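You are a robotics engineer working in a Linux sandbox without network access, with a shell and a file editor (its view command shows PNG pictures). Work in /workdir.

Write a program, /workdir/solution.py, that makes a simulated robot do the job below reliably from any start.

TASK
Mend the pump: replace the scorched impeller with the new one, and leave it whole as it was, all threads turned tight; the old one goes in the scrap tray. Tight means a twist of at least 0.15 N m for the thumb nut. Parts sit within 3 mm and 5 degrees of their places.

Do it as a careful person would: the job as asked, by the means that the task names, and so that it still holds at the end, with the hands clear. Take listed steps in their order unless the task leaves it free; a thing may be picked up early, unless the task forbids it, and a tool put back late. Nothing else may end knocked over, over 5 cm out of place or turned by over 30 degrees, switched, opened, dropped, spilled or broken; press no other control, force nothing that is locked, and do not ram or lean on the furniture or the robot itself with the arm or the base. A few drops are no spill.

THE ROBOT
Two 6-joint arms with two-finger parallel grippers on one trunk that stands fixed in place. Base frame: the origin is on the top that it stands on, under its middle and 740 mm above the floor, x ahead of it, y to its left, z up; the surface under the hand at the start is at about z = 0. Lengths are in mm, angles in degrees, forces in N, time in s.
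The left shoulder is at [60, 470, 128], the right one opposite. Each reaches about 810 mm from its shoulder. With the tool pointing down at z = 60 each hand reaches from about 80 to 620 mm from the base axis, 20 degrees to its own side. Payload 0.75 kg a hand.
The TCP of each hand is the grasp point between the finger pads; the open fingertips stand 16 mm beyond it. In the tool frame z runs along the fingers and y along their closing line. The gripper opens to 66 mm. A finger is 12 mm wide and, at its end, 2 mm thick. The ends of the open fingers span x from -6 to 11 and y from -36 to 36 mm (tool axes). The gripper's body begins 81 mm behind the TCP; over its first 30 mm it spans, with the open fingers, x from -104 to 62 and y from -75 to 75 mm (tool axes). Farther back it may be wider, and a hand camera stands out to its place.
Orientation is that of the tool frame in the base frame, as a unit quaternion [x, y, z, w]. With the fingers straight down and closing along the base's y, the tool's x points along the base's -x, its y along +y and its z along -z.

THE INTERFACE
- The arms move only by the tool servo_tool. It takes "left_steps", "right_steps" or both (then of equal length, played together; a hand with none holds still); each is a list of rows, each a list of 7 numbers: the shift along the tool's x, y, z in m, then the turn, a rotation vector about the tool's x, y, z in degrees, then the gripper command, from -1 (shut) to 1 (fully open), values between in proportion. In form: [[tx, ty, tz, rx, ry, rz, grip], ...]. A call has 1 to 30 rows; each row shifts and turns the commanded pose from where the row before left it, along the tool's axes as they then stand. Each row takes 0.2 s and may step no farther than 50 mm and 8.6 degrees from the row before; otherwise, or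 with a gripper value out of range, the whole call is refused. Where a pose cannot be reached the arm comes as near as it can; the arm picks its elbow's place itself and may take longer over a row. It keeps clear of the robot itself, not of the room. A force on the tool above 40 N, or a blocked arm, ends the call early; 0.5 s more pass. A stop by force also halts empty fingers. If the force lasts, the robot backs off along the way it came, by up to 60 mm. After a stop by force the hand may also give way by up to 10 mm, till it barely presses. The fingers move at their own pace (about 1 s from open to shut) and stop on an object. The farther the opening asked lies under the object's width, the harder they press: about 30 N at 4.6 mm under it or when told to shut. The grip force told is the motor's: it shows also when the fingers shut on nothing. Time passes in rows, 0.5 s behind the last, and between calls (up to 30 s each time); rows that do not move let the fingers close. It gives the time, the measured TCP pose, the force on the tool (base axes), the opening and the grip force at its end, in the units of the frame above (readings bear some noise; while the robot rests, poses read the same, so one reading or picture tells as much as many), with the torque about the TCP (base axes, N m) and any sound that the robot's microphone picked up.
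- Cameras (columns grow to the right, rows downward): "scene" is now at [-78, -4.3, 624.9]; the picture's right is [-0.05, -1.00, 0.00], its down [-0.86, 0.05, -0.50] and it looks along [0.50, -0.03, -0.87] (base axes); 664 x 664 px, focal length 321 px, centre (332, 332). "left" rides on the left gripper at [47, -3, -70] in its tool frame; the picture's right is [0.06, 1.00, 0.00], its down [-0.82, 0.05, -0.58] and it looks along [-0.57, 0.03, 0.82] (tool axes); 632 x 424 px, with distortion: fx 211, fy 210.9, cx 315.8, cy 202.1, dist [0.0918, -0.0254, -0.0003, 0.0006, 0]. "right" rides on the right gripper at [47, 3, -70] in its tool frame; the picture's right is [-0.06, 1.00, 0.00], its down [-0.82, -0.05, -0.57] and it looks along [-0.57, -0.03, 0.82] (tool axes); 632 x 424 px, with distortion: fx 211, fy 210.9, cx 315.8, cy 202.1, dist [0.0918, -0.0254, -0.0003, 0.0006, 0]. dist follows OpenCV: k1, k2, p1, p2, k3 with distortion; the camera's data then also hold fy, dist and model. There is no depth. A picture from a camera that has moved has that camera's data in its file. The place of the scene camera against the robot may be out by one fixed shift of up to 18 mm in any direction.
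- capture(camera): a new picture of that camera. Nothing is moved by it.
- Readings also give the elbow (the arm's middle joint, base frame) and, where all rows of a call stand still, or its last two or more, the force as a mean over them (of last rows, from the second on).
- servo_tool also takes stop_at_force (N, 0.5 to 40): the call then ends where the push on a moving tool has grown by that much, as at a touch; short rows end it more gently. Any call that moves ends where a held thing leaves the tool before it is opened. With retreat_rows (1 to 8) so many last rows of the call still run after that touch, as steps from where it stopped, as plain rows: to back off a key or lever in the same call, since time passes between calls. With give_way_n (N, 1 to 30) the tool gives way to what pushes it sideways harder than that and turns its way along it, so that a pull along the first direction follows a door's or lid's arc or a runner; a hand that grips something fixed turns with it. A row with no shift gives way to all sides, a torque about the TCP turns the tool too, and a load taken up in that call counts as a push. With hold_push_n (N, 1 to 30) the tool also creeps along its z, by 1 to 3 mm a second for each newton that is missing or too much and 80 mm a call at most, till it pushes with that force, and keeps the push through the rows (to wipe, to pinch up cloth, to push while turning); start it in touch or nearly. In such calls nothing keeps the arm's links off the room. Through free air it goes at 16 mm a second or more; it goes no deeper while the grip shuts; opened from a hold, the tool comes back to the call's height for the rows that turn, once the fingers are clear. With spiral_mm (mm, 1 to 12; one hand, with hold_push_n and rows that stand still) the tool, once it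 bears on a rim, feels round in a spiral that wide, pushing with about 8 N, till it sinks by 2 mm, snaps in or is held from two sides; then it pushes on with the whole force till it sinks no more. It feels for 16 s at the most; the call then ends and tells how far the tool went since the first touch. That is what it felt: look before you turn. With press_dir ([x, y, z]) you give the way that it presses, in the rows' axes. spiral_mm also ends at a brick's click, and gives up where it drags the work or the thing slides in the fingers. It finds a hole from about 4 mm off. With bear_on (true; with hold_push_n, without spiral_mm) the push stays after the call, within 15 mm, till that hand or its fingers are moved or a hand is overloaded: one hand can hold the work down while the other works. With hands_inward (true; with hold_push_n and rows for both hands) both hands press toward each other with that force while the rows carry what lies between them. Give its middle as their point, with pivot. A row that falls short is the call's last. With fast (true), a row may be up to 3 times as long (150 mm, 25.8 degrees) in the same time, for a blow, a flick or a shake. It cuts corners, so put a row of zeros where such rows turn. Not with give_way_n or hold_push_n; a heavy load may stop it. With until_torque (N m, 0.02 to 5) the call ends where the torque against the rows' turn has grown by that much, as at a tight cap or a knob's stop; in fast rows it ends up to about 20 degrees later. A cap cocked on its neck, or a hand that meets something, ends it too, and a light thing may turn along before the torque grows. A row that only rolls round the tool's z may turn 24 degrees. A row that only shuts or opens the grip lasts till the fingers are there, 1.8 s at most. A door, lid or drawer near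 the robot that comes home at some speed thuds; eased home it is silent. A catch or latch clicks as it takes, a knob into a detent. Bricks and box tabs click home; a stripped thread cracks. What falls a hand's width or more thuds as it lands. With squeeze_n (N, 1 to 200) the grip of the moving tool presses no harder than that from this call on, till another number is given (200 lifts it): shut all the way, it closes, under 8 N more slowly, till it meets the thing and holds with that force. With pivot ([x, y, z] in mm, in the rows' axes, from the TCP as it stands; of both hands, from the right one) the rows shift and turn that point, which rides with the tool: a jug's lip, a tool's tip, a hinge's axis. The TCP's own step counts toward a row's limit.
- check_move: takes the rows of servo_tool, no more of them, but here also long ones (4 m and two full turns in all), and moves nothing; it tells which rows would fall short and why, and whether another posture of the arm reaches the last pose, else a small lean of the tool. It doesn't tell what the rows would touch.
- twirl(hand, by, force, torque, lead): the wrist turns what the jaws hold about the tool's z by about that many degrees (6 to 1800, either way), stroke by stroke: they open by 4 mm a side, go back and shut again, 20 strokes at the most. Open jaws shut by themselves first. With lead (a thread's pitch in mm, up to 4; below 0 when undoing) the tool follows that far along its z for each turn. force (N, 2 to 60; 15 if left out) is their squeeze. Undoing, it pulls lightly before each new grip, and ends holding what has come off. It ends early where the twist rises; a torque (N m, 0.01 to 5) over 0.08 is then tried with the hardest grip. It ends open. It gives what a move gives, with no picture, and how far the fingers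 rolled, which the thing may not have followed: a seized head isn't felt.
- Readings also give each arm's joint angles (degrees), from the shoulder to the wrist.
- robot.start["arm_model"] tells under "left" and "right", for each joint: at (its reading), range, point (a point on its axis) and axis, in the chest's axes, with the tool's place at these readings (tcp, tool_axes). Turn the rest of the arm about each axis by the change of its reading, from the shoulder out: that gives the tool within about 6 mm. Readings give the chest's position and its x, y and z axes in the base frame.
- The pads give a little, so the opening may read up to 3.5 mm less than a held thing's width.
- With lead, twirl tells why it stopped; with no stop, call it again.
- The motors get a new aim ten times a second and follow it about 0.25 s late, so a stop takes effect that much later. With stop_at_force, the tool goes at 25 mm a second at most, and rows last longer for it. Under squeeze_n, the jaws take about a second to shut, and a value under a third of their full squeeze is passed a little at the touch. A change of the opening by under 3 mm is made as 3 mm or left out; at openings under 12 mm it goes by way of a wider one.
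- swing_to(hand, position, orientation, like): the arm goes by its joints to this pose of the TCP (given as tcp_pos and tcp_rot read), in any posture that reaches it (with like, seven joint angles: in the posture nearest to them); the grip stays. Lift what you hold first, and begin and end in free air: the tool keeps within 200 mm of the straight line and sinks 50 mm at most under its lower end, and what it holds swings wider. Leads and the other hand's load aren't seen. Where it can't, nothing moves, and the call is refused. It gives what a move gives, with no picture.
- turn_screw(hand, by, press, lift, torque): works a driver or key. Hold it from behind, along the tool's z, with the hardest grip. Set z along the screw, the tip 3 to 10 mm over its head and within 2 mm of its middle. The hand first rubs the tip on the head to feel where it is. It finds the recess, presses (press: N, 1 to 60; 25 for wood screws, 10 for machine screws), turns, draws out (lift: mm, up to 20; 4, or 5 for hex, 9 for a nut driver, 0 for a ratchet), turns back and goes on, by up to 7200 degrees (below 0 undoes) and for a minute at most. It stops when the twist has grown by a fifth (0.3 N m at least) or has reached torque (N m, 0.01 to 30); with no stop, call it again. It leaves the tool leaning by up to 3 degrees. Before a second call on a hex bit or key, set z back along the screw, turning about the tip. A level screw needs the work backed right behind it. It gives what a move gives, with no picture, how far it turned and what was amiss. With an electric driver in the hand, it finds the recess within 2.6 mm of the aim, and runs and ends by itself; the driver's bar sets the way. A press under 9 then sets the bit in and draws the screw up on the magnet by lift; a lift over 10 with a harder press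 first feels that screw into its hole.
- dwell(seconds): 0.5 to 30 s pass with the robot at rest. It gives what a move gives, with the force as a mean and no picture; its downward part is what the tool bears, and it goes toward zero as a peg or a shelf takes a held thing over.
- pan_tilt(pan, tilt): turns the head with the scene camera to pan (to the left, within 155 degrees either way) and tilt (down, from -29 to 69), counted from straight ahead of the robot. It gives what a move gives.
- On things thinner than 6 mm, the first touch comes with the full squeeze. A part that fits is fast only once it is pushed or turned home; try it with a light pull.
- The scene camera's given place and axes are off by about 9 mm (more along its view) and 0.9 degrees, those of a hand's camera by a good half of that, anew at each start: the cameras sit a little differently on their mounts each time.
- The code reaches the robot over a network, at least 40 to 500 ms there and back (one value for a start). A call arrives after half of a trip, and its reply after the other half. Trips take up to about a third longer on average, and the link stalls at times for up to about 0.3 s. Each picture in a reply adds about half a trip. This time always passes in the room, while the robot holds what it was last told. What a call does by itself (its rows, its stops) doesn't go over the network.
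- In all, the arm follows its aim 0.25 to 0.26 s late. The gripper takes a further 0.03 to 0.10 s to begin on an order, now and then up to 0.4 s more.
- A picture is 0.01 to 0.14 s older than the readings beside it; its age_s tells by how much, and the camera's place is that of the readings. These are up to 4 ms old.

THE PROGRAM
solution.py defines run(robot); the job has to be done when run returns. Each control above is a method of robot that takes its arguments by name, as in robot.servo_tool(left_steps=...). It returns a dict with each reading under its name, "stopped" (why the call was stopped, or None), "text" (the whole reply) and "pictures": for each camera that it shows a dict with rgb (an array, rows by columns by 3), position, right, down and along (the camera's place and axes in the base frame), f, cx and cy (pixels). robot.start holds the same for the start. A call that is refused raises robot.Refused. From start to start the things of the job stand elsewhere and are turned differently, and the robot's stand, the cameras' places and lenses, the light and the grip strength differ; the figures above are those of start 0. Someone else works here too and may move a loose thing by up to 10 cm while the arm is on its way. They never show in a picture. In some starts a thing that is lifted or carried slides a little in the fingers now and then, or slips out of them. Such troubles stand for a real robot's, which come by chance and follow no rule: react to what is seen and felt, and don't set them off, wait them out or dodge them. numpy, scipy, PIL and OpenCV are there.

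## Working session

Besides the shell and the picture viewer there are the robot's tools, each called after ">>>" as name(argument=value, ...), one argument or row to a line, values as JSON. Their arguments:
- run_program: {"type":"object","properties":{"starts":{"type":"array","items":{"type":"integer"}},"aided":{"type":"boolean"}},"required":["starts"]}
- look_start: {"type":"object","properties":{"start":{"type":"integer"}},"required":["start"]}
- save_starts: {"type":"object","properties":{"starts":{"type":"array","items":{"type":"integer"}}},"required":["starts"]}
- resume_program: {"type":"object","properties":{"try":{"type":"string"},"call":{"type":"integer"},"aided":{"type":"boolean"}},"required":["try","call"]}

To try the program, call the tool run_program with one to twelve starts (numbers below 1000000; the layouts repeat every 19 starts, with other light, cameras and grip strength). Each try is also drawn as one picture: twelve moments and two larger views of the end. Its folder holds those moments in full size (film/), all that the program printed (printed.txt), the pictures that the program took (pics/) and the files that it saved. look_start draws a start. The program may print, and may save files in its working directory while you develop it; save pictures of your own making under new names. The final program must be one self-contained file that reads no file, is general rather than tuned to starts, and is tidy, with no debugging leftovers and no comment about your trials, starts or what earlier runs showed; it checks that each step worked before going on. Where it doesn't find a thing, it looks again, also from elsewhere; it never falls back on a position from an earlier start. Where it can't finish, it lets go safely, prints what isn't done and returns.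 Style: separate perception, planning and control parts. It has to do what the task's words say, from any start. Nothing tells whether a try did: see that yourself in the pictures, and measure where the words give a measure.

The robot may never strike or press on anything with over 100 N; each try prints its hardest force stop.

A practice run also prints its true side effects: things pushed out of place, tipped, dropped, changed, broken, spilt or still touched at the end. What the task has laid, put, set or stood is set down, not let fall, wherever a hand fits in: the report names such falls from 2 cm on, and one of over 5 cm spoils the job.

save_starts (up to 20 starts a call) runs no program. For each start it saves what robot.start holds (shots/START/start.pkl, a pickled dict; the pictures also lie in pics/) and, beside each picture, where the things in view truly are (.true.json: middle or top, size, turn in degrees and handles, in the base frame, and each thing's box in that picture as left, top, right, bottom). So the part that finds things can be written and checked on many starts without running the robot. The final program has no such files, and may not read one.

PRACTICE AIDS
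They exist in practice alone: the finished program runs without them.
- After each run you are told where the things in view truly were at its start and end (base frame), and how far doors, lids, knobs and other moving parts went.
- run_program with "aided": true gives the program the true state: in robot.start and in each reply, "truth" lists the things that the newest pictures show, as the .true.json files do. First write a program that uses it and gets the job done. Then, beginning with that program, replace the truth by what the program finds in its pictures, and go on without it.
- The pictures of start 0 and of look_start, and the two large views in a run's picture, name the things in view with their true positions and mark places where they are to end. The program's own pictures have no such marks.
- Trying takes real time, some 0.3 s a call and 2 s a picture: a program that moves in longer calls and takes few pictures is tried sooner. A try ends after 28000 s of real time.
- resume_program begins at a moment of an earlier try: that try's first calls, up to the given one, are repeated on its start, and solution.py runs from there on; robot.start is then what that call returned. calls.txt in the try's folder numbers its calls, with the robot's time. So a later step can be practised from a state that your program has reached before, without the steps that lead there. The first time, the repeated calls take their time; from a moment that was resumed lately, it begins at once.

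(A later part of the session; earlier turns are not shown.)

```bash
cd /workdir && ls && wc -l src/* && cat mk.sh cfg.py devrun.py tr.sh ed.py
```

```text
F.pkl
G.pkl
G7.pkl
G9.pkl
X6.pkl
arm.py
base.py
build.sh
cfg.py
col.pkl
common.py
dev.py
devrun.py
ed.py
exp1.py
exp10.py
exp11.py
exp12.py
exp13.py
exp14.py
exp2.py
exp3.py
exp4.py
exp5.py
exp6.py
exp7.py
exp8.py
exp9.py
fit1.py
fit2.py
fit3.py
fit4.py
fit5.py
fit6.py
fit7.py
fit8.py
fit9.py
g1.py
hand.py
kin.py
logview.py
lv.py
mk.sh
models.py
mont.py
pics
plot.py
plot2.py
pm.py
poses6.pkl
prog.py
reg1.py
reg2.py
runs
shots
solution.py
src
src_021
start0
t1.py
t10.py
t11.py
t12.py
t13.py
t14.py
t2.py
t3.py
t4.py
t5.py
t6.py
t7.py
t8.py
t9.py
tr.sh
tt.py
v
vis.py
  125 src/1_geometry.py
  219 src/2_models.py
  318 src/3_perception.py
  250 src/4_control.py
  207 src/5_planning.py
  638 src/6_job.py
 1757 total
#!/bin/bash
# mk.sh [extra files]: prog.py is the bare program, solution.py the program plus extras
cat /workdir/src/[1-9]_*.py > /workdir/prog.py
cat /workdir/prog.py "$@" > /workdir/solution.py
RESUME, LAST, TRIES, LEAVE = None, 99, 6, True


# ---------------------------------------------------------------- dev harness
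import pickle, glob, sys, time, traceback
np.set_printoptions(precision=2, suppress=True, linewidth=200)
LOG, CALLS = [], []
TRACE = open('trace.txt', 'w')
class Rec:
    def __init__(s, robot): s._r = robot; s.n = 0; s.t = 0; s.start = robot.start; s.Refused = robot.Refused; s.truth = None
    def __getattr__(s, name):
        if name.startswith('_'): raise AttributeError(name)
        def f(**k):
            r = getattr(s._r, name)(**k); s.n += 1; s.t = r.get('t', s.t)
            CALLS.append((s.n, name, k, {a: b for a, b in r.items() if a not in ('pictures', 'truth')}))
            if name == 'capture':
                p = dict(r['pictures'][k['camera']]); p['rgb'] = cv2.imencode('.png', p['rgb'])[1]
                LOG.append(dict(n=s.n, cam=k['camera'], pic=p, truth=r.get('truth'), fits=[], where=where()))
                s.truth = r.get('truth')
            extra = [l for l in r['text'].split('\n') if l and not l.startswith(('left', 'right', 'chest', 'head', 't:'))]
            if name == 'servo_tool' and (extra or r['stopped']): say('REPLY', r['stopped'], extra)
            return r
        return f
ROBOT = None
def where():
    return '>'.join(f.name for f in traceback.extract_stack() if f.filename == where.__code__.co_filename and f.name not in ('where', 'f', 'run', 'attempt', 'w', '<lambda>', 'look', 'devmain'))
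def say(*a): print(f'[{ROBOT.n} t{ROBOT.t:.0f} p{len(LOG) - 1}]', *a, file=TRACE, flush=True)
def six(T): return np.r_[T[:3, 3], np.degrees(rotvec(T[:3, :3]))]
def spy(owner, name, before=None, after=None):
    g = owner[name] if isinstance(owner, dict) else getattr(owner, name)
    static = not isinstance(owner, dict) and isinstance(owner.__dict__.get(name), staticmethod)
    def w(*a, **k):
        b = before(*a, **k) if before else None
        r = g(*a, **k)
        if after: after(r, b, *a, **k)
        return r
    if isinstance(owner, dict): owner[name] = w
    else: setattr(owner, name, staticmethod(w) if static else w)
def logfit(kind, view, fit, name, ref=None, shape=None):
    if LOG and fit.pose is not None:
        LOG[-1]['fits'].append(dict(kind=kind, name=name, cam=view.pose.copy(), pose=fit.pose, ref=ref, share=fit.share, count=fit.count, pix=outline(view, shape, fit.pose)[1].astype(np.float32)))
    say('   ', kind, name, round(fit.share, 2), fit.count, '' if fit.pose is None else offset(ref, fit.pose) if ref is not None else six(fit.pose))
G = globals()
spy(G, 'track_pump', after=lambda r, b, v, s, p, leeway=0: logfit('pump', v, r, leeway, p, s))
spy(G, 'track_part', after=lambda r, b, v, part, p, *a, **k: logfit('track', v, r, part.name, p, part.shape))
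spy(G, 'find_part', after=lambda r, b, v, part, p: logfit('find', v, r, part.name, None, part.shape))
spy(G, 'find_pump', after=lambda r, b, v, s, *a: logfit('findpump', v, r, '', None, s))
spy(G, 'colour_share', after=lambda r, b, *a: say('    colour', round(r, 2)))
spy(G, 'find_fingers', after=lambda r, b, *a: say('fingers', round(r.share, 2), six(r.pose)))
spy(G, 'plan_parking', after=lambda r, b, *a: say('parking', r[:3, 3]))
def hs(h): return f'{h.side[0]} tip {apply(h.pose, [0, 0, TIP])} F{h.force} gap {h.gap}'
def lookafter(v, b, h, **k): LOG[-1].update(pose=h.pose, mount=h.mount, gap=h.gap, hold=h.hold if h.load else None, q=h.q)
spy(Hand, 'look', after=lookafter)
spy(Hand, 'settle', before=lambda h, *a, **k: ROBOT.n, after=lambda r, b, h, T, *a, **k: say('  settle', ROBOT.n - b, offset(T, h.pose), h.force))
spy(Hand, 'follow', after=lambda r, b, h, P, *a, **k: say('  follow', len(P), hs(h), 'err', offset(P[-1], h.pose)[:3], 'j', np.degrees(h.q).round()))
spy(Hand, 'push', after=lambda r, b, h, d, t=(0, 0, 0): say("  push", np.array(d), np.array(t), hs(h)))
spy(Hand, 'roll', after=lambda r, b, h, s, **k: say('  roll', len(s), s[-1], r, 'twist', h.twist, hs(h)))
spy(Repair, 'watch_nut', after=lambda r, b, *a: say('  nut height', round(r, 2)))
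spy(Bench, 'see_pump', after=lambda r, b, s, h, *a, **k: h.load and say('  load', (inv(s.world.pump) @ h.load_pose)[:3, 3], 'tilt', round(tilt_of(h.load_pose), 1)))
for n in ('engage', 'search', 'pick_up', 'park', 'set_down', 'insert', 'close_in', 'draw_off', 'recover', 'leave_on_pump', 'rest'):
    spy(Repair if n in Repair.__dict__ else Bench, n, before=lambda *a, n=n, **k: say(n.upper()))
_print = print
def print(*a, **k):
    _print(*a, **k)
    if 'file' not in k: say('PRINT', *a); _print(f'   (call {ROBOT.n}, pic {len(LOG) - 1})')
CONST = {k: v for k, v in G.items() if isinstance(v, Part)}
def freeze(v, memo):
    if isinstance(v, Rec): return ('@robot',)
    if isinstance(v, Part): return ('@const', [k for k in CONST if CONST[k] is v][0])
    if isinstance(v, list): return [freeze(x, memo) for x in v]
    if type(v).__name__ in ('Repair', 'World', 'Thing', 'Hand', 'Arm'):
        if id(v) in memo: return ('@ref', id(v))
        memo.add(id(v)); return ('@obj', type(v).__name__, id(v), {k: freeze(x, memo) for k, x in v.__dict__.items()})
    return v
def thaw(v, memo):
    if isinstance(v, list): return [thaw(x, memo) for x in v]
    if isinstance(v, tuple) and v and isinstance(v[0], str):
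        if v[0] == '@robot': return ROBOT
        if v[0] == '@const': return CONST[v[1]]
        if v[0] == '@ref': return memo[v[1]]
        if v[0] == '@obj':
            o = memo[v[2]] = object.__new__(G[v[1]]); o.__dict__.update({k: thaw(x, memo) for k, x in v[3].items()}); return o
    return v
def truth_line():
    return '; '.join(f"{t['name'][-9:]} {t['centre']} y{t['yaw']} t{t['tilt']}" for t in ROBOT.truth or [] if 'centre' in t and t['name'] not in ('pump leaflet', 'pump job board'))
def run(robot):
    global ROBOT
    ROBOT = Rec(robot); first = 0; t0 = time.time()
    if RESUME:
        first = RESUME[1]; ROBOT.n, state = pickle.load(open(glob.glob(f'/workdir/runs/{RESUME[0]}*/cp{first}.pkl')[0], 'rb')); repair = thaw(state, {})
    else: repair = Repair(ROBOT)
    try:
        for i, step in enumerate(repair.steps()[:LAST]):
            if i < first: continue
            pickle.dump((ROBOT.n, freeze(repair, set())), open(f'cp{i}.pkl', 'wb'))
            say('=====', i, step[0], truth_line()); _print(i, step[0], 'call', ROBOT.n, end=' | ')
            repair.attempt(*step[1:], tries=TRIES)
        pickle.dump((ROBOT.n, freeze(repair, set())), open(f'cp{i + 1}.pkl', 'wb'))
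        print('DONE', ROBOT.t, round(time.time() - t0))
    except Trouble as e:
        print('GIVING UP', e); say(traceback.format_exc())
    finally:
        pickle.dump(LOG, open('log.pkl', 'wb')); pickle.dump(CALLS, open('calls.pkl', 'wb'))
    if LEAVE: repair.leave()
#!/bin/bash
# tr.sh RUN from to : trace lines by call number
awk -v a=$2 -v b=$3 '{n=substr($1,2)+0; if(n>=a&&n<=b) print}' /workdir/runs/$1/trace.txt | cut -c1-${4:-170}
def sub(path, old, new):
    path='/workdir/src/'+path
    s=open(path).read()
    assert s.count(old)==1, (path, old, s.count(old))
    open(path,'w').write(s.replace(old,new))
def block(path, first, after, new):
    path='/workdir/src/'+path
    s=open(path).read()
    assert s.count(first)==1, (path, first, s.count(first))
    a=s.index(first); b=s.index(after,a+1) if after else len(s)
    open(path,'w').write(s[:a]+new+s[b:])
```

```bash
cd /workdir && cat src/1_geometry.py src/2_models.py
```

```text
"""Mends the pump.

The three thumb nuts and the housing come off and are parked on the mat, the scorched impeller goes
into the scrap tray, the new one is pushed onto the shaft, and housing and nuts go back on.

The scene camera tells roughly where things are. For all close work, edge models of the parts are
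fitted to the hand camera's pictures, and the pump is the reference that corrects the arms' readings.
Lengths are in mm and angles in degrees; a pose is a 4 x 4 matrix.
"""
import itertools
from dataclasses import dataclass, field
from typing import NamedTuple

import cv2
import numpy as np
from scipy.spatial import cKDTree
from scipy.spatial.transform import Rotation


class Trouble(Exception):
    """The job cannot be finished."""


class Mishap(Trouble):
    """A step went wrong, but may be tried again."""


class PumpLost(Mishap):
    """The pump is not seen where it stood."""


# ======================================================================================== geometry

def rot(v):
    return cv2.Rodrigues(np.asarray(v, float))[0]


def rotvec(R):
    return Rotation.from_matrix(R).as_rotvec()


def make(R, p):
    T = np.eye(4)
    T[:3, :3], T[:3, 3] = R, p
    return T


def at(x=0., y=0., z=0., yaw=0.):
    return make(rot([0, 0, np.radians(yaw)]), [x, y, z])


def inv(T):
    return make(T[:3, :3].T, -T[:3, :3].T @ T[:3, 3])


def apply(T, points):
    return np.asarray(points) @ T[:3, :3].T + T[:3, 3]


def unit(v):
    return np.asarray(v, float) / np.linalg.norm(v, axis=-1, keepdims=True)


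def beyond(values, limit):
    """By how much each value exceeds the limit, either way."""
    return values - np.clip(values, -limit, limit)


def shifted(T, d):
    return make(T[:3, :3], T[:3, 3] + d)


def raised(T, height):
    return shifted(T, [0, 0, height])


def nudged(T, x, centre):
    """T shifted by x[:3] and turned about centre by x[3:] (radians), all in its own frame."""
    R = rot(x[3:])
    return T @ make(R, centre - R @ centre + x[:3])


def offset(A, B):
    """The shift and the turn that lead from pose A to pose B, in the outer frame's axes."""
    return np.r_[B[:3, 3] - A[:3, 3], np.degrees(rotvec(B[:3, :3] @ A[:3, :3].T))]


def within(error, tolerance):
    """Whether an offset keeps to a tolerance: sideways, in height, in tilt and in yaw."""
    sizes = np.hypot(*error[:2]), abs(error[2]), np.hypot(*error[3:5]), abs(error[5])
    return bool(np.all(np.less(sizes, tolerance)))


def apart(A, B):
    return float(np.hypot(*(A[:2, 3] - B[:2, 3])))


def yaw_of(T):
    return float(np.degrees(np.arctan2(T[1, 0] - T[0, 1], T[0, 0] + T[1, 1])))


def tilt_of(T):
    return float(np.degrees(np.arccos(np.clip(T[2, 2], -1, 1))))


def upright(T):
    return at(*T[:3, 3], yaw_of(T))


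def between(A, B, step, turn):
    """Poses on the straight way from A to B, at most step mm and turn degrees apart."""
    r, d = rotvec(A[:3, :3].T @ B[:3, :3]), B[:3, 3] - A[:3, 3]
    n = int(np.ceil(max(np.linalg.norm(d) / step, np.degrees(np.linalg.norm(r)) / turn, 1)))
    return [make(A[:3, :3] @ rot(r * i / n), A[:3, 3] + d * i / n) for i in range(1, n + 1)]


def circle(radius, n, span=(0, 360)):
    a = np.radians(span[0] + (span[1] - span[0]) * (np.arange(n) + .5) / n)
    return radius * np.column_stack([np.cos(a), np.sin(a), 0 * a])


def rectangle(x, y, half_x, half_y):
    return np.array([[-1, -1], [1, -1], [1, 1], [-1, 1]]) * [half_x, half_y] + [x, y]


# ============================================================================= models of the things

class Shape:
    """A rigid thing: convex solids, which hide what lies behind them, and the edges to look for.

    Of a solid, the edges named are looked for: t for top, b for bottom, s for a cylinder's sides.
    """

    def __init__(self):
        self.cylinders, self.prisms, self.hulls, self.flanks = [], [], [], []
        self.points, self.tangents = np.zeros((0, 3)), np.zeros((0, 3))

    def _add_edges(self, points, tangents):
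        self.points = np.vstack([self.points, points])
        self.tangents = np.vstack([self.tangents, tangents])

    def ring(self, centre, radius, n, span=(0, 360)):
        spokes = circle(1, n, span)
        self._add_edges(centre + radius * spokes, np.cross([0, 0, 1], spokes))

    def line(self, a, b, n):
        way = np.subtract(b, a)
        self._add_edges(a + np.outer((np.arange(n) + .5) / n, way), np.tile(unit(way), (n, 1)))

    def cylinder(self, xy, radius, z0, z1, edges='', n=20, n_side=6):
        self.cylinders.append((inv(at(*xy)), radius, z0, z1))
        self.hulls.append(np.vstack([circle(radius, 16) + [*xy, z] for z in (z0, z1)]))
        for edge, z in (('t', z1), ('b', z0)):
            if edge in edges:
                self.ring([*xy, z], radius, n)
        if 's' in edges:
            self.flanks.append((at(*xy), radius, np.linspace(z0, z1, n_side + 2)[1:-1]))

    def prism(self, corners, z0, z1, edges='', n=20):
        """The corners run counter-clockwise."""
        a = np.array(corners, float)
        b = np.roll(a, -1, 0)
        normals = unit(np.cross(np.column_stack([b - a, np.zeros(len(a))]), [0, 0, 1]))
        self.prisms.append((np.vstack([normals, [0, 0, 1], [0, 0, -1]]),
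                            np.r_[(normals[:, :2] * a).sum(1), z1, -z0]))
        self.hulls.append(np.array([[*p, z] for p in a for z in (z0, z1)]))
        if 't' in edges:
            for p, q in zip(a, b):
                self.line([*p, z1], [*q, z1], n)

    def join(self, other, T, edges=True):
        R = T[:3, :3]
        self.cylinders += [(F @ inv(T), *size) for F, *size in other.cylinders]
        self.prisms += [(N @ R.T, d + N @ R.T @ T[:3, 3]) for N, d in other.prisms]
        self.hulls += [apply(T, hull) for hull in other.hulls]
        if edges:
            self.flanks += [(T @ F, *size) for F, *size in other.flanks]
            self._add_edges(apply(T, other.points), other.tangents @ R.T)
        return self

    def hides(self, points, eye, skin=.25):
        """Which of the points lie behind a solid, seen from the eye."""
        hidden = np.zeros(len(points), bool)
        for F, radius, z0, z1 in self.cylinders:
            p = apply(F, points)
            d = apply(F, eye) - p + 1e-9
            a, b = (d[:, :2] ** 2).sum(1), (p[:, :2] * d[:, :2]).sum(1)
            square = b * b - a * ((p[:, :2] ** 2).sum(1) - (radius - skin) ** 2)
            root = np.sqrt(np.maximum(square, 0))
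            s0, s1 = (z0 + skin - p[:, 2]) / d[:, 2], (z1 - skin - p[:, 2]) / d[:, 2]
            enter = np.maximum(np.maximum((-b - root) / a, np.minimum(s0, s1)), 0)
            leave = np.minimum(np.minimum((-b + root) / a, np.maximum(s0, s1)), 1)
            hidden |= (square > 0) & (enter < leave)
        for N, d in self.prisms:
            rate = (eye - points) @ N.T + 1e-9
            s = (d - skin - points @ N.T) / rate
            enter = np.maximum(np.where(rate < 0, s, 0).max(1), 0)
            hidden |= enter < np.minimum(np.where(rate > 0, s, 1).min(1), 1)
        return hidden

    def edges(self, eye):
        """Points and tangents of the edges in sight from the eye."""
        points, tangents = [self.points], [self.tangents]
        for F, radius, heights in self.flanks:
            x, y, _ = apply(inv(F), eye)
            spread = np.arccos(radius / max(np.hypot(x, y), radius))
            for a in np.arctan2(y, x) + np.array([spread, -spread]):
                points.append(apply(F, [[radius * np.cos(a), radius * np.sin(a), z] for z in heights]))
                tangents.append(np.tile(F[:3, 2], (len(heights), 1)))
        points, tangents = np.vstack(points), np.vstack(tangents)
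        seen = ~self.hides(points, eye)
        return points[seen], tangents[seen]


MAT_Z = 11.             # the top of the green mat, on which everything stands
TIP = 16.               # the fingertips lie this far beyond the TCP
STUD_ANGLES = (0, 115, -115)
STUDS = [48 * np.array([np.cos(a), np.sin(a)]) for a in np.radians(STUD_ANGLES)]
THREAD_LENGTH = 4.8     # a nut this far over its seat is off the thread


def motor_shape():
    """The motor on its plate. The origin lies on the table, under the shaft."""
    s = Shape()
    s.prism(rectangle(0, 0, 54.5, 69.35), MAT_Z, 24.4, 't', n=24)
    s.prism(rectangle(0, 0, 24, 30), 20, 55)
    s.prism(rectangle(0, -44, 20, 16), 20, 58)
    lobe, corners = 8.9, []
    for i in range(3):
        a, b, c = (STUDS[k % 3] for k in (i - 1, i, i + 1))
        normals = [unit([d[1], -d[0]]) for d in (b - a, c - b)]
        first, last = (np.degrees(np.arctan2(n[1], n[0])) for n in normals)
        s.ring([*b, 85], lobe, 8, (first, first + (last - first) % 360))
        for stretch in ((0, .22), (.78, 1)):
            s.line(*([*(b + (c - b) * t + lobe * normals[1]), 85] for t in stretch), 7)
        s.ring([0, 0, 85], 35.9, 9, (last - 18, last + 18))
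        corners += [b + lobe * n for n in (normals[0], unit(sum(normals)), normals[1])]
        s.cylinder(b, 2.44, 85, 119, 's', n_side=10)
        s.cylinder(b, 1.47, 119, 123, 't', n=8)
    s.prism(corners, 80, 85)
    s.cylinder([0, 0], 35.9, 60, 85)
    s.cylinder([0, 0], 27.75, 85, 88.26, 't', n=44)
    return s


def housing_shape():
    s = Shape()
    for stud, angle in zip(STUDS, STUD_ANGLES):
        s.cylinder(stud, 7.56, 0, 26.2, 'ts')
        s.ring([*stud, 26.2], 3.08, 12)
        s.prism(apply(at(yaw=angle), np.pad(rectangle(36, 0, 6, 2), ((0, 0), (0, 1))))[:, :2], 0, 24)
    s.cylinder([0, 0], 31, 0, 26.4, 'ts', n=60)
    s.cylinder([0, 0], 12.77, 26, 51, 's')
    s.cylinder([0, 0], 12.98, 51, 56.24, 't', n=36)
    s.ring([0, 0, 56.24], 9.83, 30)
    outlet = Shape()
    outlet.cylinder([0, 0], 9.49, 26, 62, 's', n_side=14)
    outlet.cylinder([0, 0], 10, 62, 68)
    return s.join(outlet, make(rot([0, -np.pi / 2, 0]), [0, 0, 12.75]))


def nut_shape():
    s = Shape()
    s.cylinder([0, 0], 11.37, 4.3, 14, 'tbs', n=36, n_side=3)
    s.cylinder([0, 0], 7, 0, 4.3)
    s.ring([0, 0, 14], 2.7, 12)
    return s


def impeller_shape():
    s, vane = Shape(), Shape()
    s.cylinder([0, 0], 22.03, 0, 2.6, 't', n=48)
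    s.cylinder([0, 0], 6.31, 0, 17, 't')
    vane.prism(rectangle(13.72, 0, 7.72, 1.2), 0, 11.9)
    for y in (-1.2, 1.2):
        vane.line([8, y, 11.9], [20.5, y, 11.9], 6)
    for yaw in range(0, 360, 90):
        s.join(vane, at(yaw=yaw))
    return s


def tray_shape():
    s = Shape()
    for k in (1, -1):
        s.line([-50, 47.5 * k, 28], [50, 47.5 * k, 28], 20)
        s.line([60 * k, -38, 28], [60 * k, 38, 28], 16)
    s.hulls.append(np.array([[*p, 28] for p in rectangle(0, 0, 60, 47.5)]))
    return s


def finger_shape(gap):
    """The fingers as the hand camera sees them, in the tool's frame."""
    s = Shape()
    corners = np.array([[8.42, 2.06, TIP], [8.42, -.1, TIP], [-1.34, -.1, TIP],
                        [-17.82, 4.56, -30], [13.76, 13.14, -10]]) + [0, gap / 2, 0]
    for side in (1, -1):
        c = corners * [1, side, 1]
        s.line(c[1], c[2], 6)
        s.line(c[0], c[4], 20)
        s.line(c[2], c[3], 30)
        s.hulls.append(c)
    return s


@dataclass(frozen=True, eq=False)
class Part:
    """A kind of loose thing. Its frame lies in the middle of its foot, z up."""
    name: str
    shape: Shape
    colour: str
    radius: float
    height: float
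    middle: float           # the height of what the cameras mostly see of it
    area: float             # of what they see, in square mm
    symmetry: int           # it looks the same after a turn by this angle
    plumb: float            # a measured lean below this angle is put down to noise
    grips: tuple = ()       # the yaws of the tool at which it can be gripped
    hold: float = 0         # the height of the fingertips when they grip it
    gap: float = 0          # the fingers' gap on it
    opening: float = 0      # and around it
    entry: float = 0        # it first meets the pump this far over its seat

    @property
    def centre(self):
        return np.array([0, 0, self.middle])


NUT = Part('thumb nut', nut_shape(), 'brass', 11.4, 14, 11, 480, 15, 11,
           tuple(range(0, 360, 15)), hold=4.8, gap=21.3, opening=32, entry=12)
HOUSING = Part('housing', housing_shape(), 'white', 62, 56, 26, 4500, 360, 0,
               (90, -90), hold=32, gap=23.8, opening=42, entry=38)
NEW_IMPELLER, OLD_IMPELLER = (
    Part(name, impeller_shape(), colour, 22, 17, 6, 1500, 90, 5,
         (0, 90, 180, 270), hold=1.5, gap=42.3, opening=52, entry=14)
    for name, colour in (('new impeller', 'blue'), ('scorched impeller', 'brown')))
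TRAY = Part('scrap tray', tray_shape(), 'red', 70, 28, 20, 11400, 180, 20)
TRAY_FLOOR = 4.

MOTOR = motor_shape()
MOTOR_CENTRE = np.array([0, 0, 100.])
IMPELLER_SEAT, HOUSING_SEAT = at(z=89.3), at(z=85)
NUT_SEATS = [at(*stud, 111, angle) for stud, angle in zip(STUDS, STUD_ANGLES)]
```

```bash
cd /workdir && cat src/3_perception.py
```

```text
# ====================================================================================== perception

MAT_TINT = np.array([.75, 1, .89])      # the mat's colour in white light
COLOURS = {
    'green': lambda r, g, b: (r < .88 * g) & (b < 1.03 * g) & (g > 20),
    'blue': lambda r, g, b: (b > 1.25 * g) & (b > 1.6 * r) & (b > 30),
    'red': lambda r, g, b: (r > 1.7 * g) & (b > .8 * g) & (r > 35),
    'brown': lambda r, g, b: (r > 1.33 * g) & (r < 2.2 * g) & (b > .55 * g) & (b < .84 * g) & (r > 25),
    'brass': lambda r, g, b: (r > .98 * g) & (r < 1.45 * g) & (b < np.where(g > 200, .72, .57) * g) & (r > 25),
    'white': lambda r, g, b: (abs(b - g) < .12 * g) & (abs(r - g) < .11 * g) & (g > 100),
    'dark': lambda r, g, b: (r < 45) & (g < 45) & (b < 45),
}


def balanced(image):
    """The picture without its colour cast, which the mat gives away."""
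    pixels = image[::4, ::4].reshape(-1, 3)
    r, g, b = pixels.T
    mat = pixels[(r < .85 * g) & (b < 1.03 * g) & (g > 30)]
    if len(mat) < 200:
        return image
    return image * (MAT_TINT / np.median(mat / mat[:, 1:2], 0)).astype(np.float32)


class View:
    """A picture with its lens, the camera's pose, and a mask of the pixels to leave out."""

    def __init__(self, picture):
        self.image = balanced(cv2.GaussianBlur(picture['rgb'].astype(np.float32), (0, 0), .6))
        self.focal = np.array([picture['f'], picture.get('fy', picture['f'])])
        self.centre = np.array([picture['cx'], picture['cy']])
        self.dist = np.array(picture.get('dist', np.zeros(5)), float)
        axes = np.column_stack([picture['right'], picture['down'], picture['along']])
        self.pose = make(Rotation.from_matrix(axes).as_matrix(), picture['position'])
        self.hidden = np.zeros(self.image.shape[:2], np.uint8)
        self._edge_maps = None

    @property
    def eye(self):
        return self.pose[:3, 3]

    def depth(self, points):
        return (np.asarray(points) - self.eye) @ self.pose[:3, 2]

    def project(self, points):
        p = apply(inv(self.pose), points)
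        x, y = np.clip(p[..., :2].T / np.maximum(p[..., 2], 1), -1.9, 1.9)
        k1, k2, p1, p2, k3 = self.dist
        r2 = x * x + y * y
        s = np.minimum(r2, 3.2)
        k = 1 + s * (k1 + s * (k2 + s * k3))
        u = x * k + 2 * p1 * x * y + p2 * (r2 + 2 * x * x)
        v = y * k + p1 * (r2 + 2 * y * y) + 2 * p2 * x * y
        return np.stack([u, v], -1) * self.focal + self.centre

    def rays(self, pixels):
        K = np.array([[self.focal[0], 0, self.centre[0]], [0, self.focal[1], self.centre[1]], [0, 0, 1]])
        xy = cv2.undistortPoints(np.asarray(pixels, float).reshape(-1, 1, 2), K, self.dist)[:, 0]
        return unit(np.column_stack([xy, np.ones(len(xy))])) @ self.pose[:3, :3].T

    def on_level(self, pixels, z):
        """Where the pixels' rays meet the level z."""
        rays = self.rays(pixels)
        return self.eye + rays * ((z - self.eye[2]) / np.minimum(rays[:, 2], -.05))[:, None]

    def shows(self, pixels, margin=3):
        size = np.array(self.hidden.shape[::-1])
        inside = ((pixels > margin) & (pixels < size - 1 - margin)).all(1)
        u, v = np.where(inside[:, None], np.rint(pixels), 0).astype(int).T
        return inside & (self.hidden[v, u] == 0)

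    def sample(self, pixels):
        u, v = np.moveaxis(np.asarray(pixels, np.float32), -1, 0).copy()
        return cv2.remap(self.image, u, v, cv2.INTER_LINEAR, borderMode=cv2.BORDER_REPLICATE)

    def mask(self, colour):
        return (COLOURS[colour](*np.moveaxis(self.image, -1, 0)) & (self.hidden == 0)).astype(np.uint8)

    def _hide(self, polygon):
        polygon = [np.rint(polygon).astype(np.int32)]
        cv2.fillPoly(self.hidden, polygon, 1)
        cv2.polylines(self.hidden, polygon, True, 1, 4)

    def hide(self, shape, T):
        for hull in shape.hulls:
            self._hide(cv2.convexHull(self.project(apply(T, hull)).astype(np.float32))[:, 0])

    def hide_fingers(self, tool, gap):
        for corners in finger_shape(gap).hulls:
            p = self.project(apply(tool, corners))
            self._hide([*p[:3], p[2] + 600 * unit(p[3] - p[2]), p[0] + 600 * unit(p[4] - p[0])])

    def edge_maps(self, bins=8):
        """For each direction, how clearly an edge with that normal passes near each pixel."""
        if self._edge_maps is None:
            gx, gy = (cv2.Sobel(self.image, cv2.CV_32F, *d, scale=1 / 8) for d in ((1, 0), (0, 1)))
            xx, yy, xy = (gx * gx).sum(2), (gy * gy).sum(2), (gx * gy).sum(2)
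            strength, angle = (xx + yy) / (xx + yy + 100), np.arctan2(2 * xy, xx - yy)
            self._edge_maps = []
            for k in range(bins):
                m = strength * np.maximum(np.cos(angle - 2 * np.pi * k / bins), 0) ** 2
                m = cv2.dilate(m.astype(np.float32), np.ones((2, 2), np.uint8))
                m = cv2.GaussianBlur(m, (0, 0), 1)
                self._edge_maps.append(m - .7 * cv2.blur(m, (15, 15)))
        return self._edge_maps


class Fit(NamedTuple):
    pose: np.ndarray
    share: float    # of the model's edge points that lie on edges of the picture
    count: int

    def holds(self, share, count=12):
        return self.share >= share and self.count >= count


def best_of(fits):
    return max(fits, key=lambda fit: fit.share * fit.count / (fit.count + 10), default=Fit(None, 0, 0))


def outline(view, shape, T):
    """The shape's edge points that the view shows, with their pixels and their normals there."""
    points, tangents = shape.edges(apply(inv(T), view.eye))
    pixels = view.project(apply(T, points))
    along = view.project(apply(T, points + .1 * tangents)) - pixels
    keep = view.shows(pixels) & (np.hypot(*along.T) > .02) & (view.depth(apply(T, points)) > 10)
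    return points[keep], pixels[keep], unit(along[keep])[:, ::-1] * [-1, 1]


def edges_near(view, pixels, normals, reach, count=3, floor=5.):
    """Offsets and strengths of the sharpest changes of colour along each normal."""
    s = np.arange(-reach - 1, reach + 1.01, .5)
    line = pixels[:, None] + s[None, :, None] * normals[:, None]
    along = (normals[:, ::-1] * [1, -1])[:, None]
    strip = sum(view.sample(line + k * along) for k in (-1, 0, 1)) / 3
    slope = np.linalg.norm(strip[:, 2:] - strip[:, :-2], axis=2)
    before, here, after = slope[:, :-2], slope[:, 1:-1], slope[:, 2:]
    peaks = np.where((here >= before) & (here > after) & (here > floor), here, 0)
    offsets = s[2:-2] + .25 * (before - after) / np.minimum(before - 2 * here + after, -1e-6)
    best = np.argsort(-peaks, 1)[:, :count]
    strengths = np.take_along_axis(peaks, best, 1)
    return np.where(strengths > 0, np.take_along_axis(offsets, best, 1), 1e3), strengths


def fit_edges(sights, T, centre, spread, reaches=(5, 3, 2, 1.5), prior=None):
    """Moves pose T till the edges of each (view, shape) lie on those of the picture.

    spread tells how far off the prior (T if left out) may be: sideways, in height, tilt and yaw.
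    reaches tells how many pixels around each edge are searched, round by round.
    """
    prior = T if prior is None else prior
    side, height, tilt, yaw = spread
    stiffness = 1 / np.r_[side, side, height, np.radians([tilt, tilt, yaw])] ** 2
    for reach in reaches:
        seen = [(view, *outline(view, shape, T)) for view, shape in sights]
        seen = [sight for sight in seen if len(sight[1])]
        if sum(len(sight[1]) for sight in seen) < 8:
            return Fit(T, 0, 0)
        pixels, normals = (np.vstack([sight[k] for sight in seen]) for k in (2, 3))
        offsets, strengths = map(np.vstack, zip(*[edges_near(v, p, n, reach) for v, _, p, n in seen]))

        def across(pose):
            moved = np.vstack([view.project(apply(pose, points)) for view, points, *_ in seen])
            return ((moved - pixels) * normals).sum(1)

        J = np.column_stack([across(nudged(T, d, centre)) / d.sum() for d in np.diag([.05] * 3 + [1e-3] * 3)])
        for width in np.geomspace(reach * .6, max(.45, reach * .15), 6):
            gaps = offsets - across(T)[:, None]
            scores = strengths / (strengths + 15) / (1 + (gaps / width) ** 2) ** 2
            chosen = np.arange(len(gaps)), scores.argmax(1)
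            miss, weight = gaps[chosen], scores[chosen] / width ** 2
            back = inv(T) @ prior
            pull = np.r_[apply(back, centre) - centre, rotvec(back[:3, :3])]
            step = np.linalg.solve(J.T @ (J * weight[:, None]) + np.diag(stiffness),
                                   J.T @ (weight * miss) + stiffness * pull)
            T = nudged(T, step, centre)
    hits = abs(miss) < .8
    return Fit(T, float(hits.mean()), int(hits.sum()))


def slide(view, shape, poses, centre, radius, keep=4):
    """Slides each pose's outline over the picture by up to radius pixels; gives the best poses."""
    maps = [np.pad(m, radius) for m in view.edge_maps()]
    size, found = 2 * radius + 1, []
    for T in poses:
        _, pixels, normals = outline(view, shape, T)
        if len(pixels) < 8:
            continue
        bins = np.rint(np.arctan2(normals[:, 1], normals[:, 0]) / np.pi * len(maps)).astype(int) % len(maps)
        score = sum(maps[k][v:v + size, u:u + size] for (u, v), k in zip(np.rint(pixels).astype(int), bins))
        dv, du = np.unravel_index(score.argmax(), score.shape)
        middle = apply(T, centre)
        ray = view.rays(view.project(middle) + [du - radius, dv - radius])[0]
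        moved = view.eye + ray * view.depth(middle) / view.depth(view.eye + ray)
        found.append((score.max() / (len(pixels) + 10), shifted(T, moved - middle)))
    return [T for _, T in sorted(found, key=lambda item: -item[0])[:keep]]


def along_sight(view, T, centre, distances):
    ray = unit(apply(T, centre) - view.eye)
    return [shifted(T, ray * d) for d in distances]


def colour_places(view, part, least=.2):
    """Poses for the part, upright on the mat, wherever a patch of its colour has a likely size."""
    mask = cv2.morphologyEx(view.mask(part.colour), cv2.MORPH_CLOSE, np.ones((3, 3), np.uint8))
    places = []
    for contour in cv2.findContours(mask, cv2.RETR_EXTERNAL, cv2.CHAIN_APPROX_NONE)[0]:
        if len(contour) < 8:
            continue
        rim = view.on_level(contour[:, 0], MAT_Z + part.middle)[:, :2].astype(np.float32)
        middle, (length, width), yaw = cv2.minAreaRect(rim)
        if length < width:
            length, width, yaw = width, length, yaw + 90
        if least < cv2.contourArea(rim) / part.area < 3 and length < 4 * min(width, part.radius):
            places.append(at(*middle, MAT_Z, yaw))
    return places


def find_mat(view):
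    """The pose and the half sizes of the green mat; its x axis points away from the robot."""
    contours = cv2.findContours(view.mask('green'), cv2.RETR_EXTERNAL, cv2.CHAIN_APPROX_NONE)[0]
    if not contours:
        return None
    rim = view.on_level(max(contours, key=cv2.contourArea)[:, 0], MAT_Z)
    middle, size, yaw = cv2.minAreaRect(rim[:, :2].astype(np.float32))
    quarters = round(yaw / 90)
    half = np.roll(size, quarters) / 2
    return (at(*middle, MAT_Z, yaw - 90 * quarters), half) if half.min() > 100 else None


def find_pump(view, shape, is_on_mat):
    """The whole pump in a picture from afar, found by its white housing."""
    fits = []
    for place in colour_places(view, HOUSING):
        top = view.on_level(view.project(apply(place, HOUSING.centre)), HOUSING_SEAT[2, 3] + HOUSING.middle)[0]
        if is_on_mat(top):
            turns = [at(*top[:2], 0, yaw) for yaw in range(0, 360, 10)]
            fits += [fit_edges([(view, shape)], T, MOTOR_CENTRE, (10, 10, 1, 10), (3, 2, 1.5))
                     for T in slide(view, shape, turns, MOTOR_CENTRE, 12, keep=6)]
    return best_of(fits)


def find_pump_near(view, shape, pose):
    """The pump, whole or not, in a picture from afar, up to two hands' widths from a pose."""
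    turns = [pose @ at(x, y, 0, yaw) for x in (-60, 60) for y in (-60, 60) for yaw in range(-48, 49, 8)]
    return best_of(fit_edges([(view, shape)], T, MOTOR_CENTRE, (10, 10, 1, 10), (3, 2, 1.5))
                   for T in slide(view, shape, [pose, *turns], MOTOR_CENTRE, 40, keep=10))


def track_pump(view, shape, pose, leeway=0):
    """The pump near a known pose. With leeway, it is searched for that many pixels around."""
    if not leeway:
        return fit_edges([(view, shape)], pose, MOTOR_CENTRE, (3, 3, .8, 1.5), (6, 4, 2, 1.5))
    turns = [T @ at(yaw=yaw) for T in along_sight(view, pose, MOTOR_CENTRE, range(-24, 25, 8))
             for yaw in (-9, -4.5, 0, 4.5, 9)]
    return best_of(fit_edges([(view, shape)], T, MOTOR_CENTRE, (30, 30, 10, 20), (6, 4, 2, 1.5))
                   for T in slide(view, shape, turns, MOTOR_CENTRE, leeway))


def track_part(view, part, pose, spread, leeway=0):
    """A part near a known pose. With leeway, it is also searched for that many pixels around."""
    seeds = [pose]
    if leeway:
        seeds += slide(view, part.shape, along_sight(view, pose, part.centre, (-6, 0, 6)), part.centre, leeway, 2)
    return best_of(fit_edges([(view, part.shape)], T, part.centre, spread) for T in seeds)


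def levelled(view, part, fit):
    """The fit made upright, unless the part clearly leans."""
    if fit.count and tilt_of(fit.pose) < part.plumb:
        middle = apply(fit.pose, part.centre)
        return track_part(view, part, at(*(middle - part.centre), yaw_of(fit.pose)), (5, 5, .3, 5))
    return fit


def find_part(view, part, place):
    """A part near a place, however it is turned. It is taken to lean only if that fits clearly better."""
    def best_fit(poses, tilt):
        return best_of(fit_edges([(view, part.shape)], T, part.centre, (10, 10, tilt, 15), (6, 5, 4, 3, 2, 1.5))
                       for T in slide(view, part.shape, poses, part.centre, 30, keep=6))

    places = along_sight(view, place, part.centre, (-6, 2, 10))
    standing = best_fit([T @ at(yaw=yaw) for T in places for yaw in range(0, part.symmetry, 6)], 1)
    if not standing.count or standing.holds(.82):
        return levelled(view, part, standing)
    turns = [at(yaw=yaw_of(inv(place) @ standing.pose) + yaw) for yaw in (-12, -6, 0, 6, 12)]
    leans = np.vstack([circle(np.radians(angle), n) for angle, n in ((3, 4), (8, 6), (16, 8), (28, 10))])
    leaning = best_fit([nudged(T @ turn, np.r_[0, 0, 0, lean], part.centre)
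                        for T in places[:2] for turn in turns for lean in leans], 12)
    if leaning.count and leaning.count > standing.count * (1 + tilt_of(leaning.pose) / 100):
        return levelled(view, part, leaning)
    return levelled(view, part, standing)


def colour_share(view, part, pose):
    """How much of the part's outline, as far as it is in sight, is filled with its colour."""
    inside = np.zeros_like(view.hidden)
    for hull in part.shape.hulls:
        cv2.fillConvexPoly(inside, cv2.convexHull(np.rint(view.project(apply(pose, hull))).astype(np.int32)), 1)
    inside &= view.hidden == 0
    return (inside & view.mask(part.colour)).sum() / max(inside.sum(), 1)


def clutter(view):
    """Points of the mat's level where the picture shows something other than mat or a dark arm."""
    free = cv2.dilate(view.mask('dark'), np.ones((5, 5), np.uint8)) | view.mask('green')
    return view.on_level(np.argwhere(free == 0)[:, ::-1], MAT_Z)[:, :2]


def find_fingers(sights):
    """Where the fingers truly are, in the frame of the tool as read; sights are (view, gap)."""
    sights = [(view, finger_shape(gap)) for view, gap in sights]
    (view, shape), tips, told = sights[-1], np.array([0, 0, 10.]), np.eye(4)
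    seeds = slide(view, shape, along_sight(view, told, tips, range(-16, 21, 2)), tips, 35)
    return best_of(fit_edges(sights, T, view.eye, (6, 6, .4, .4), (4, 3, 2), told) for T in seeds)
```

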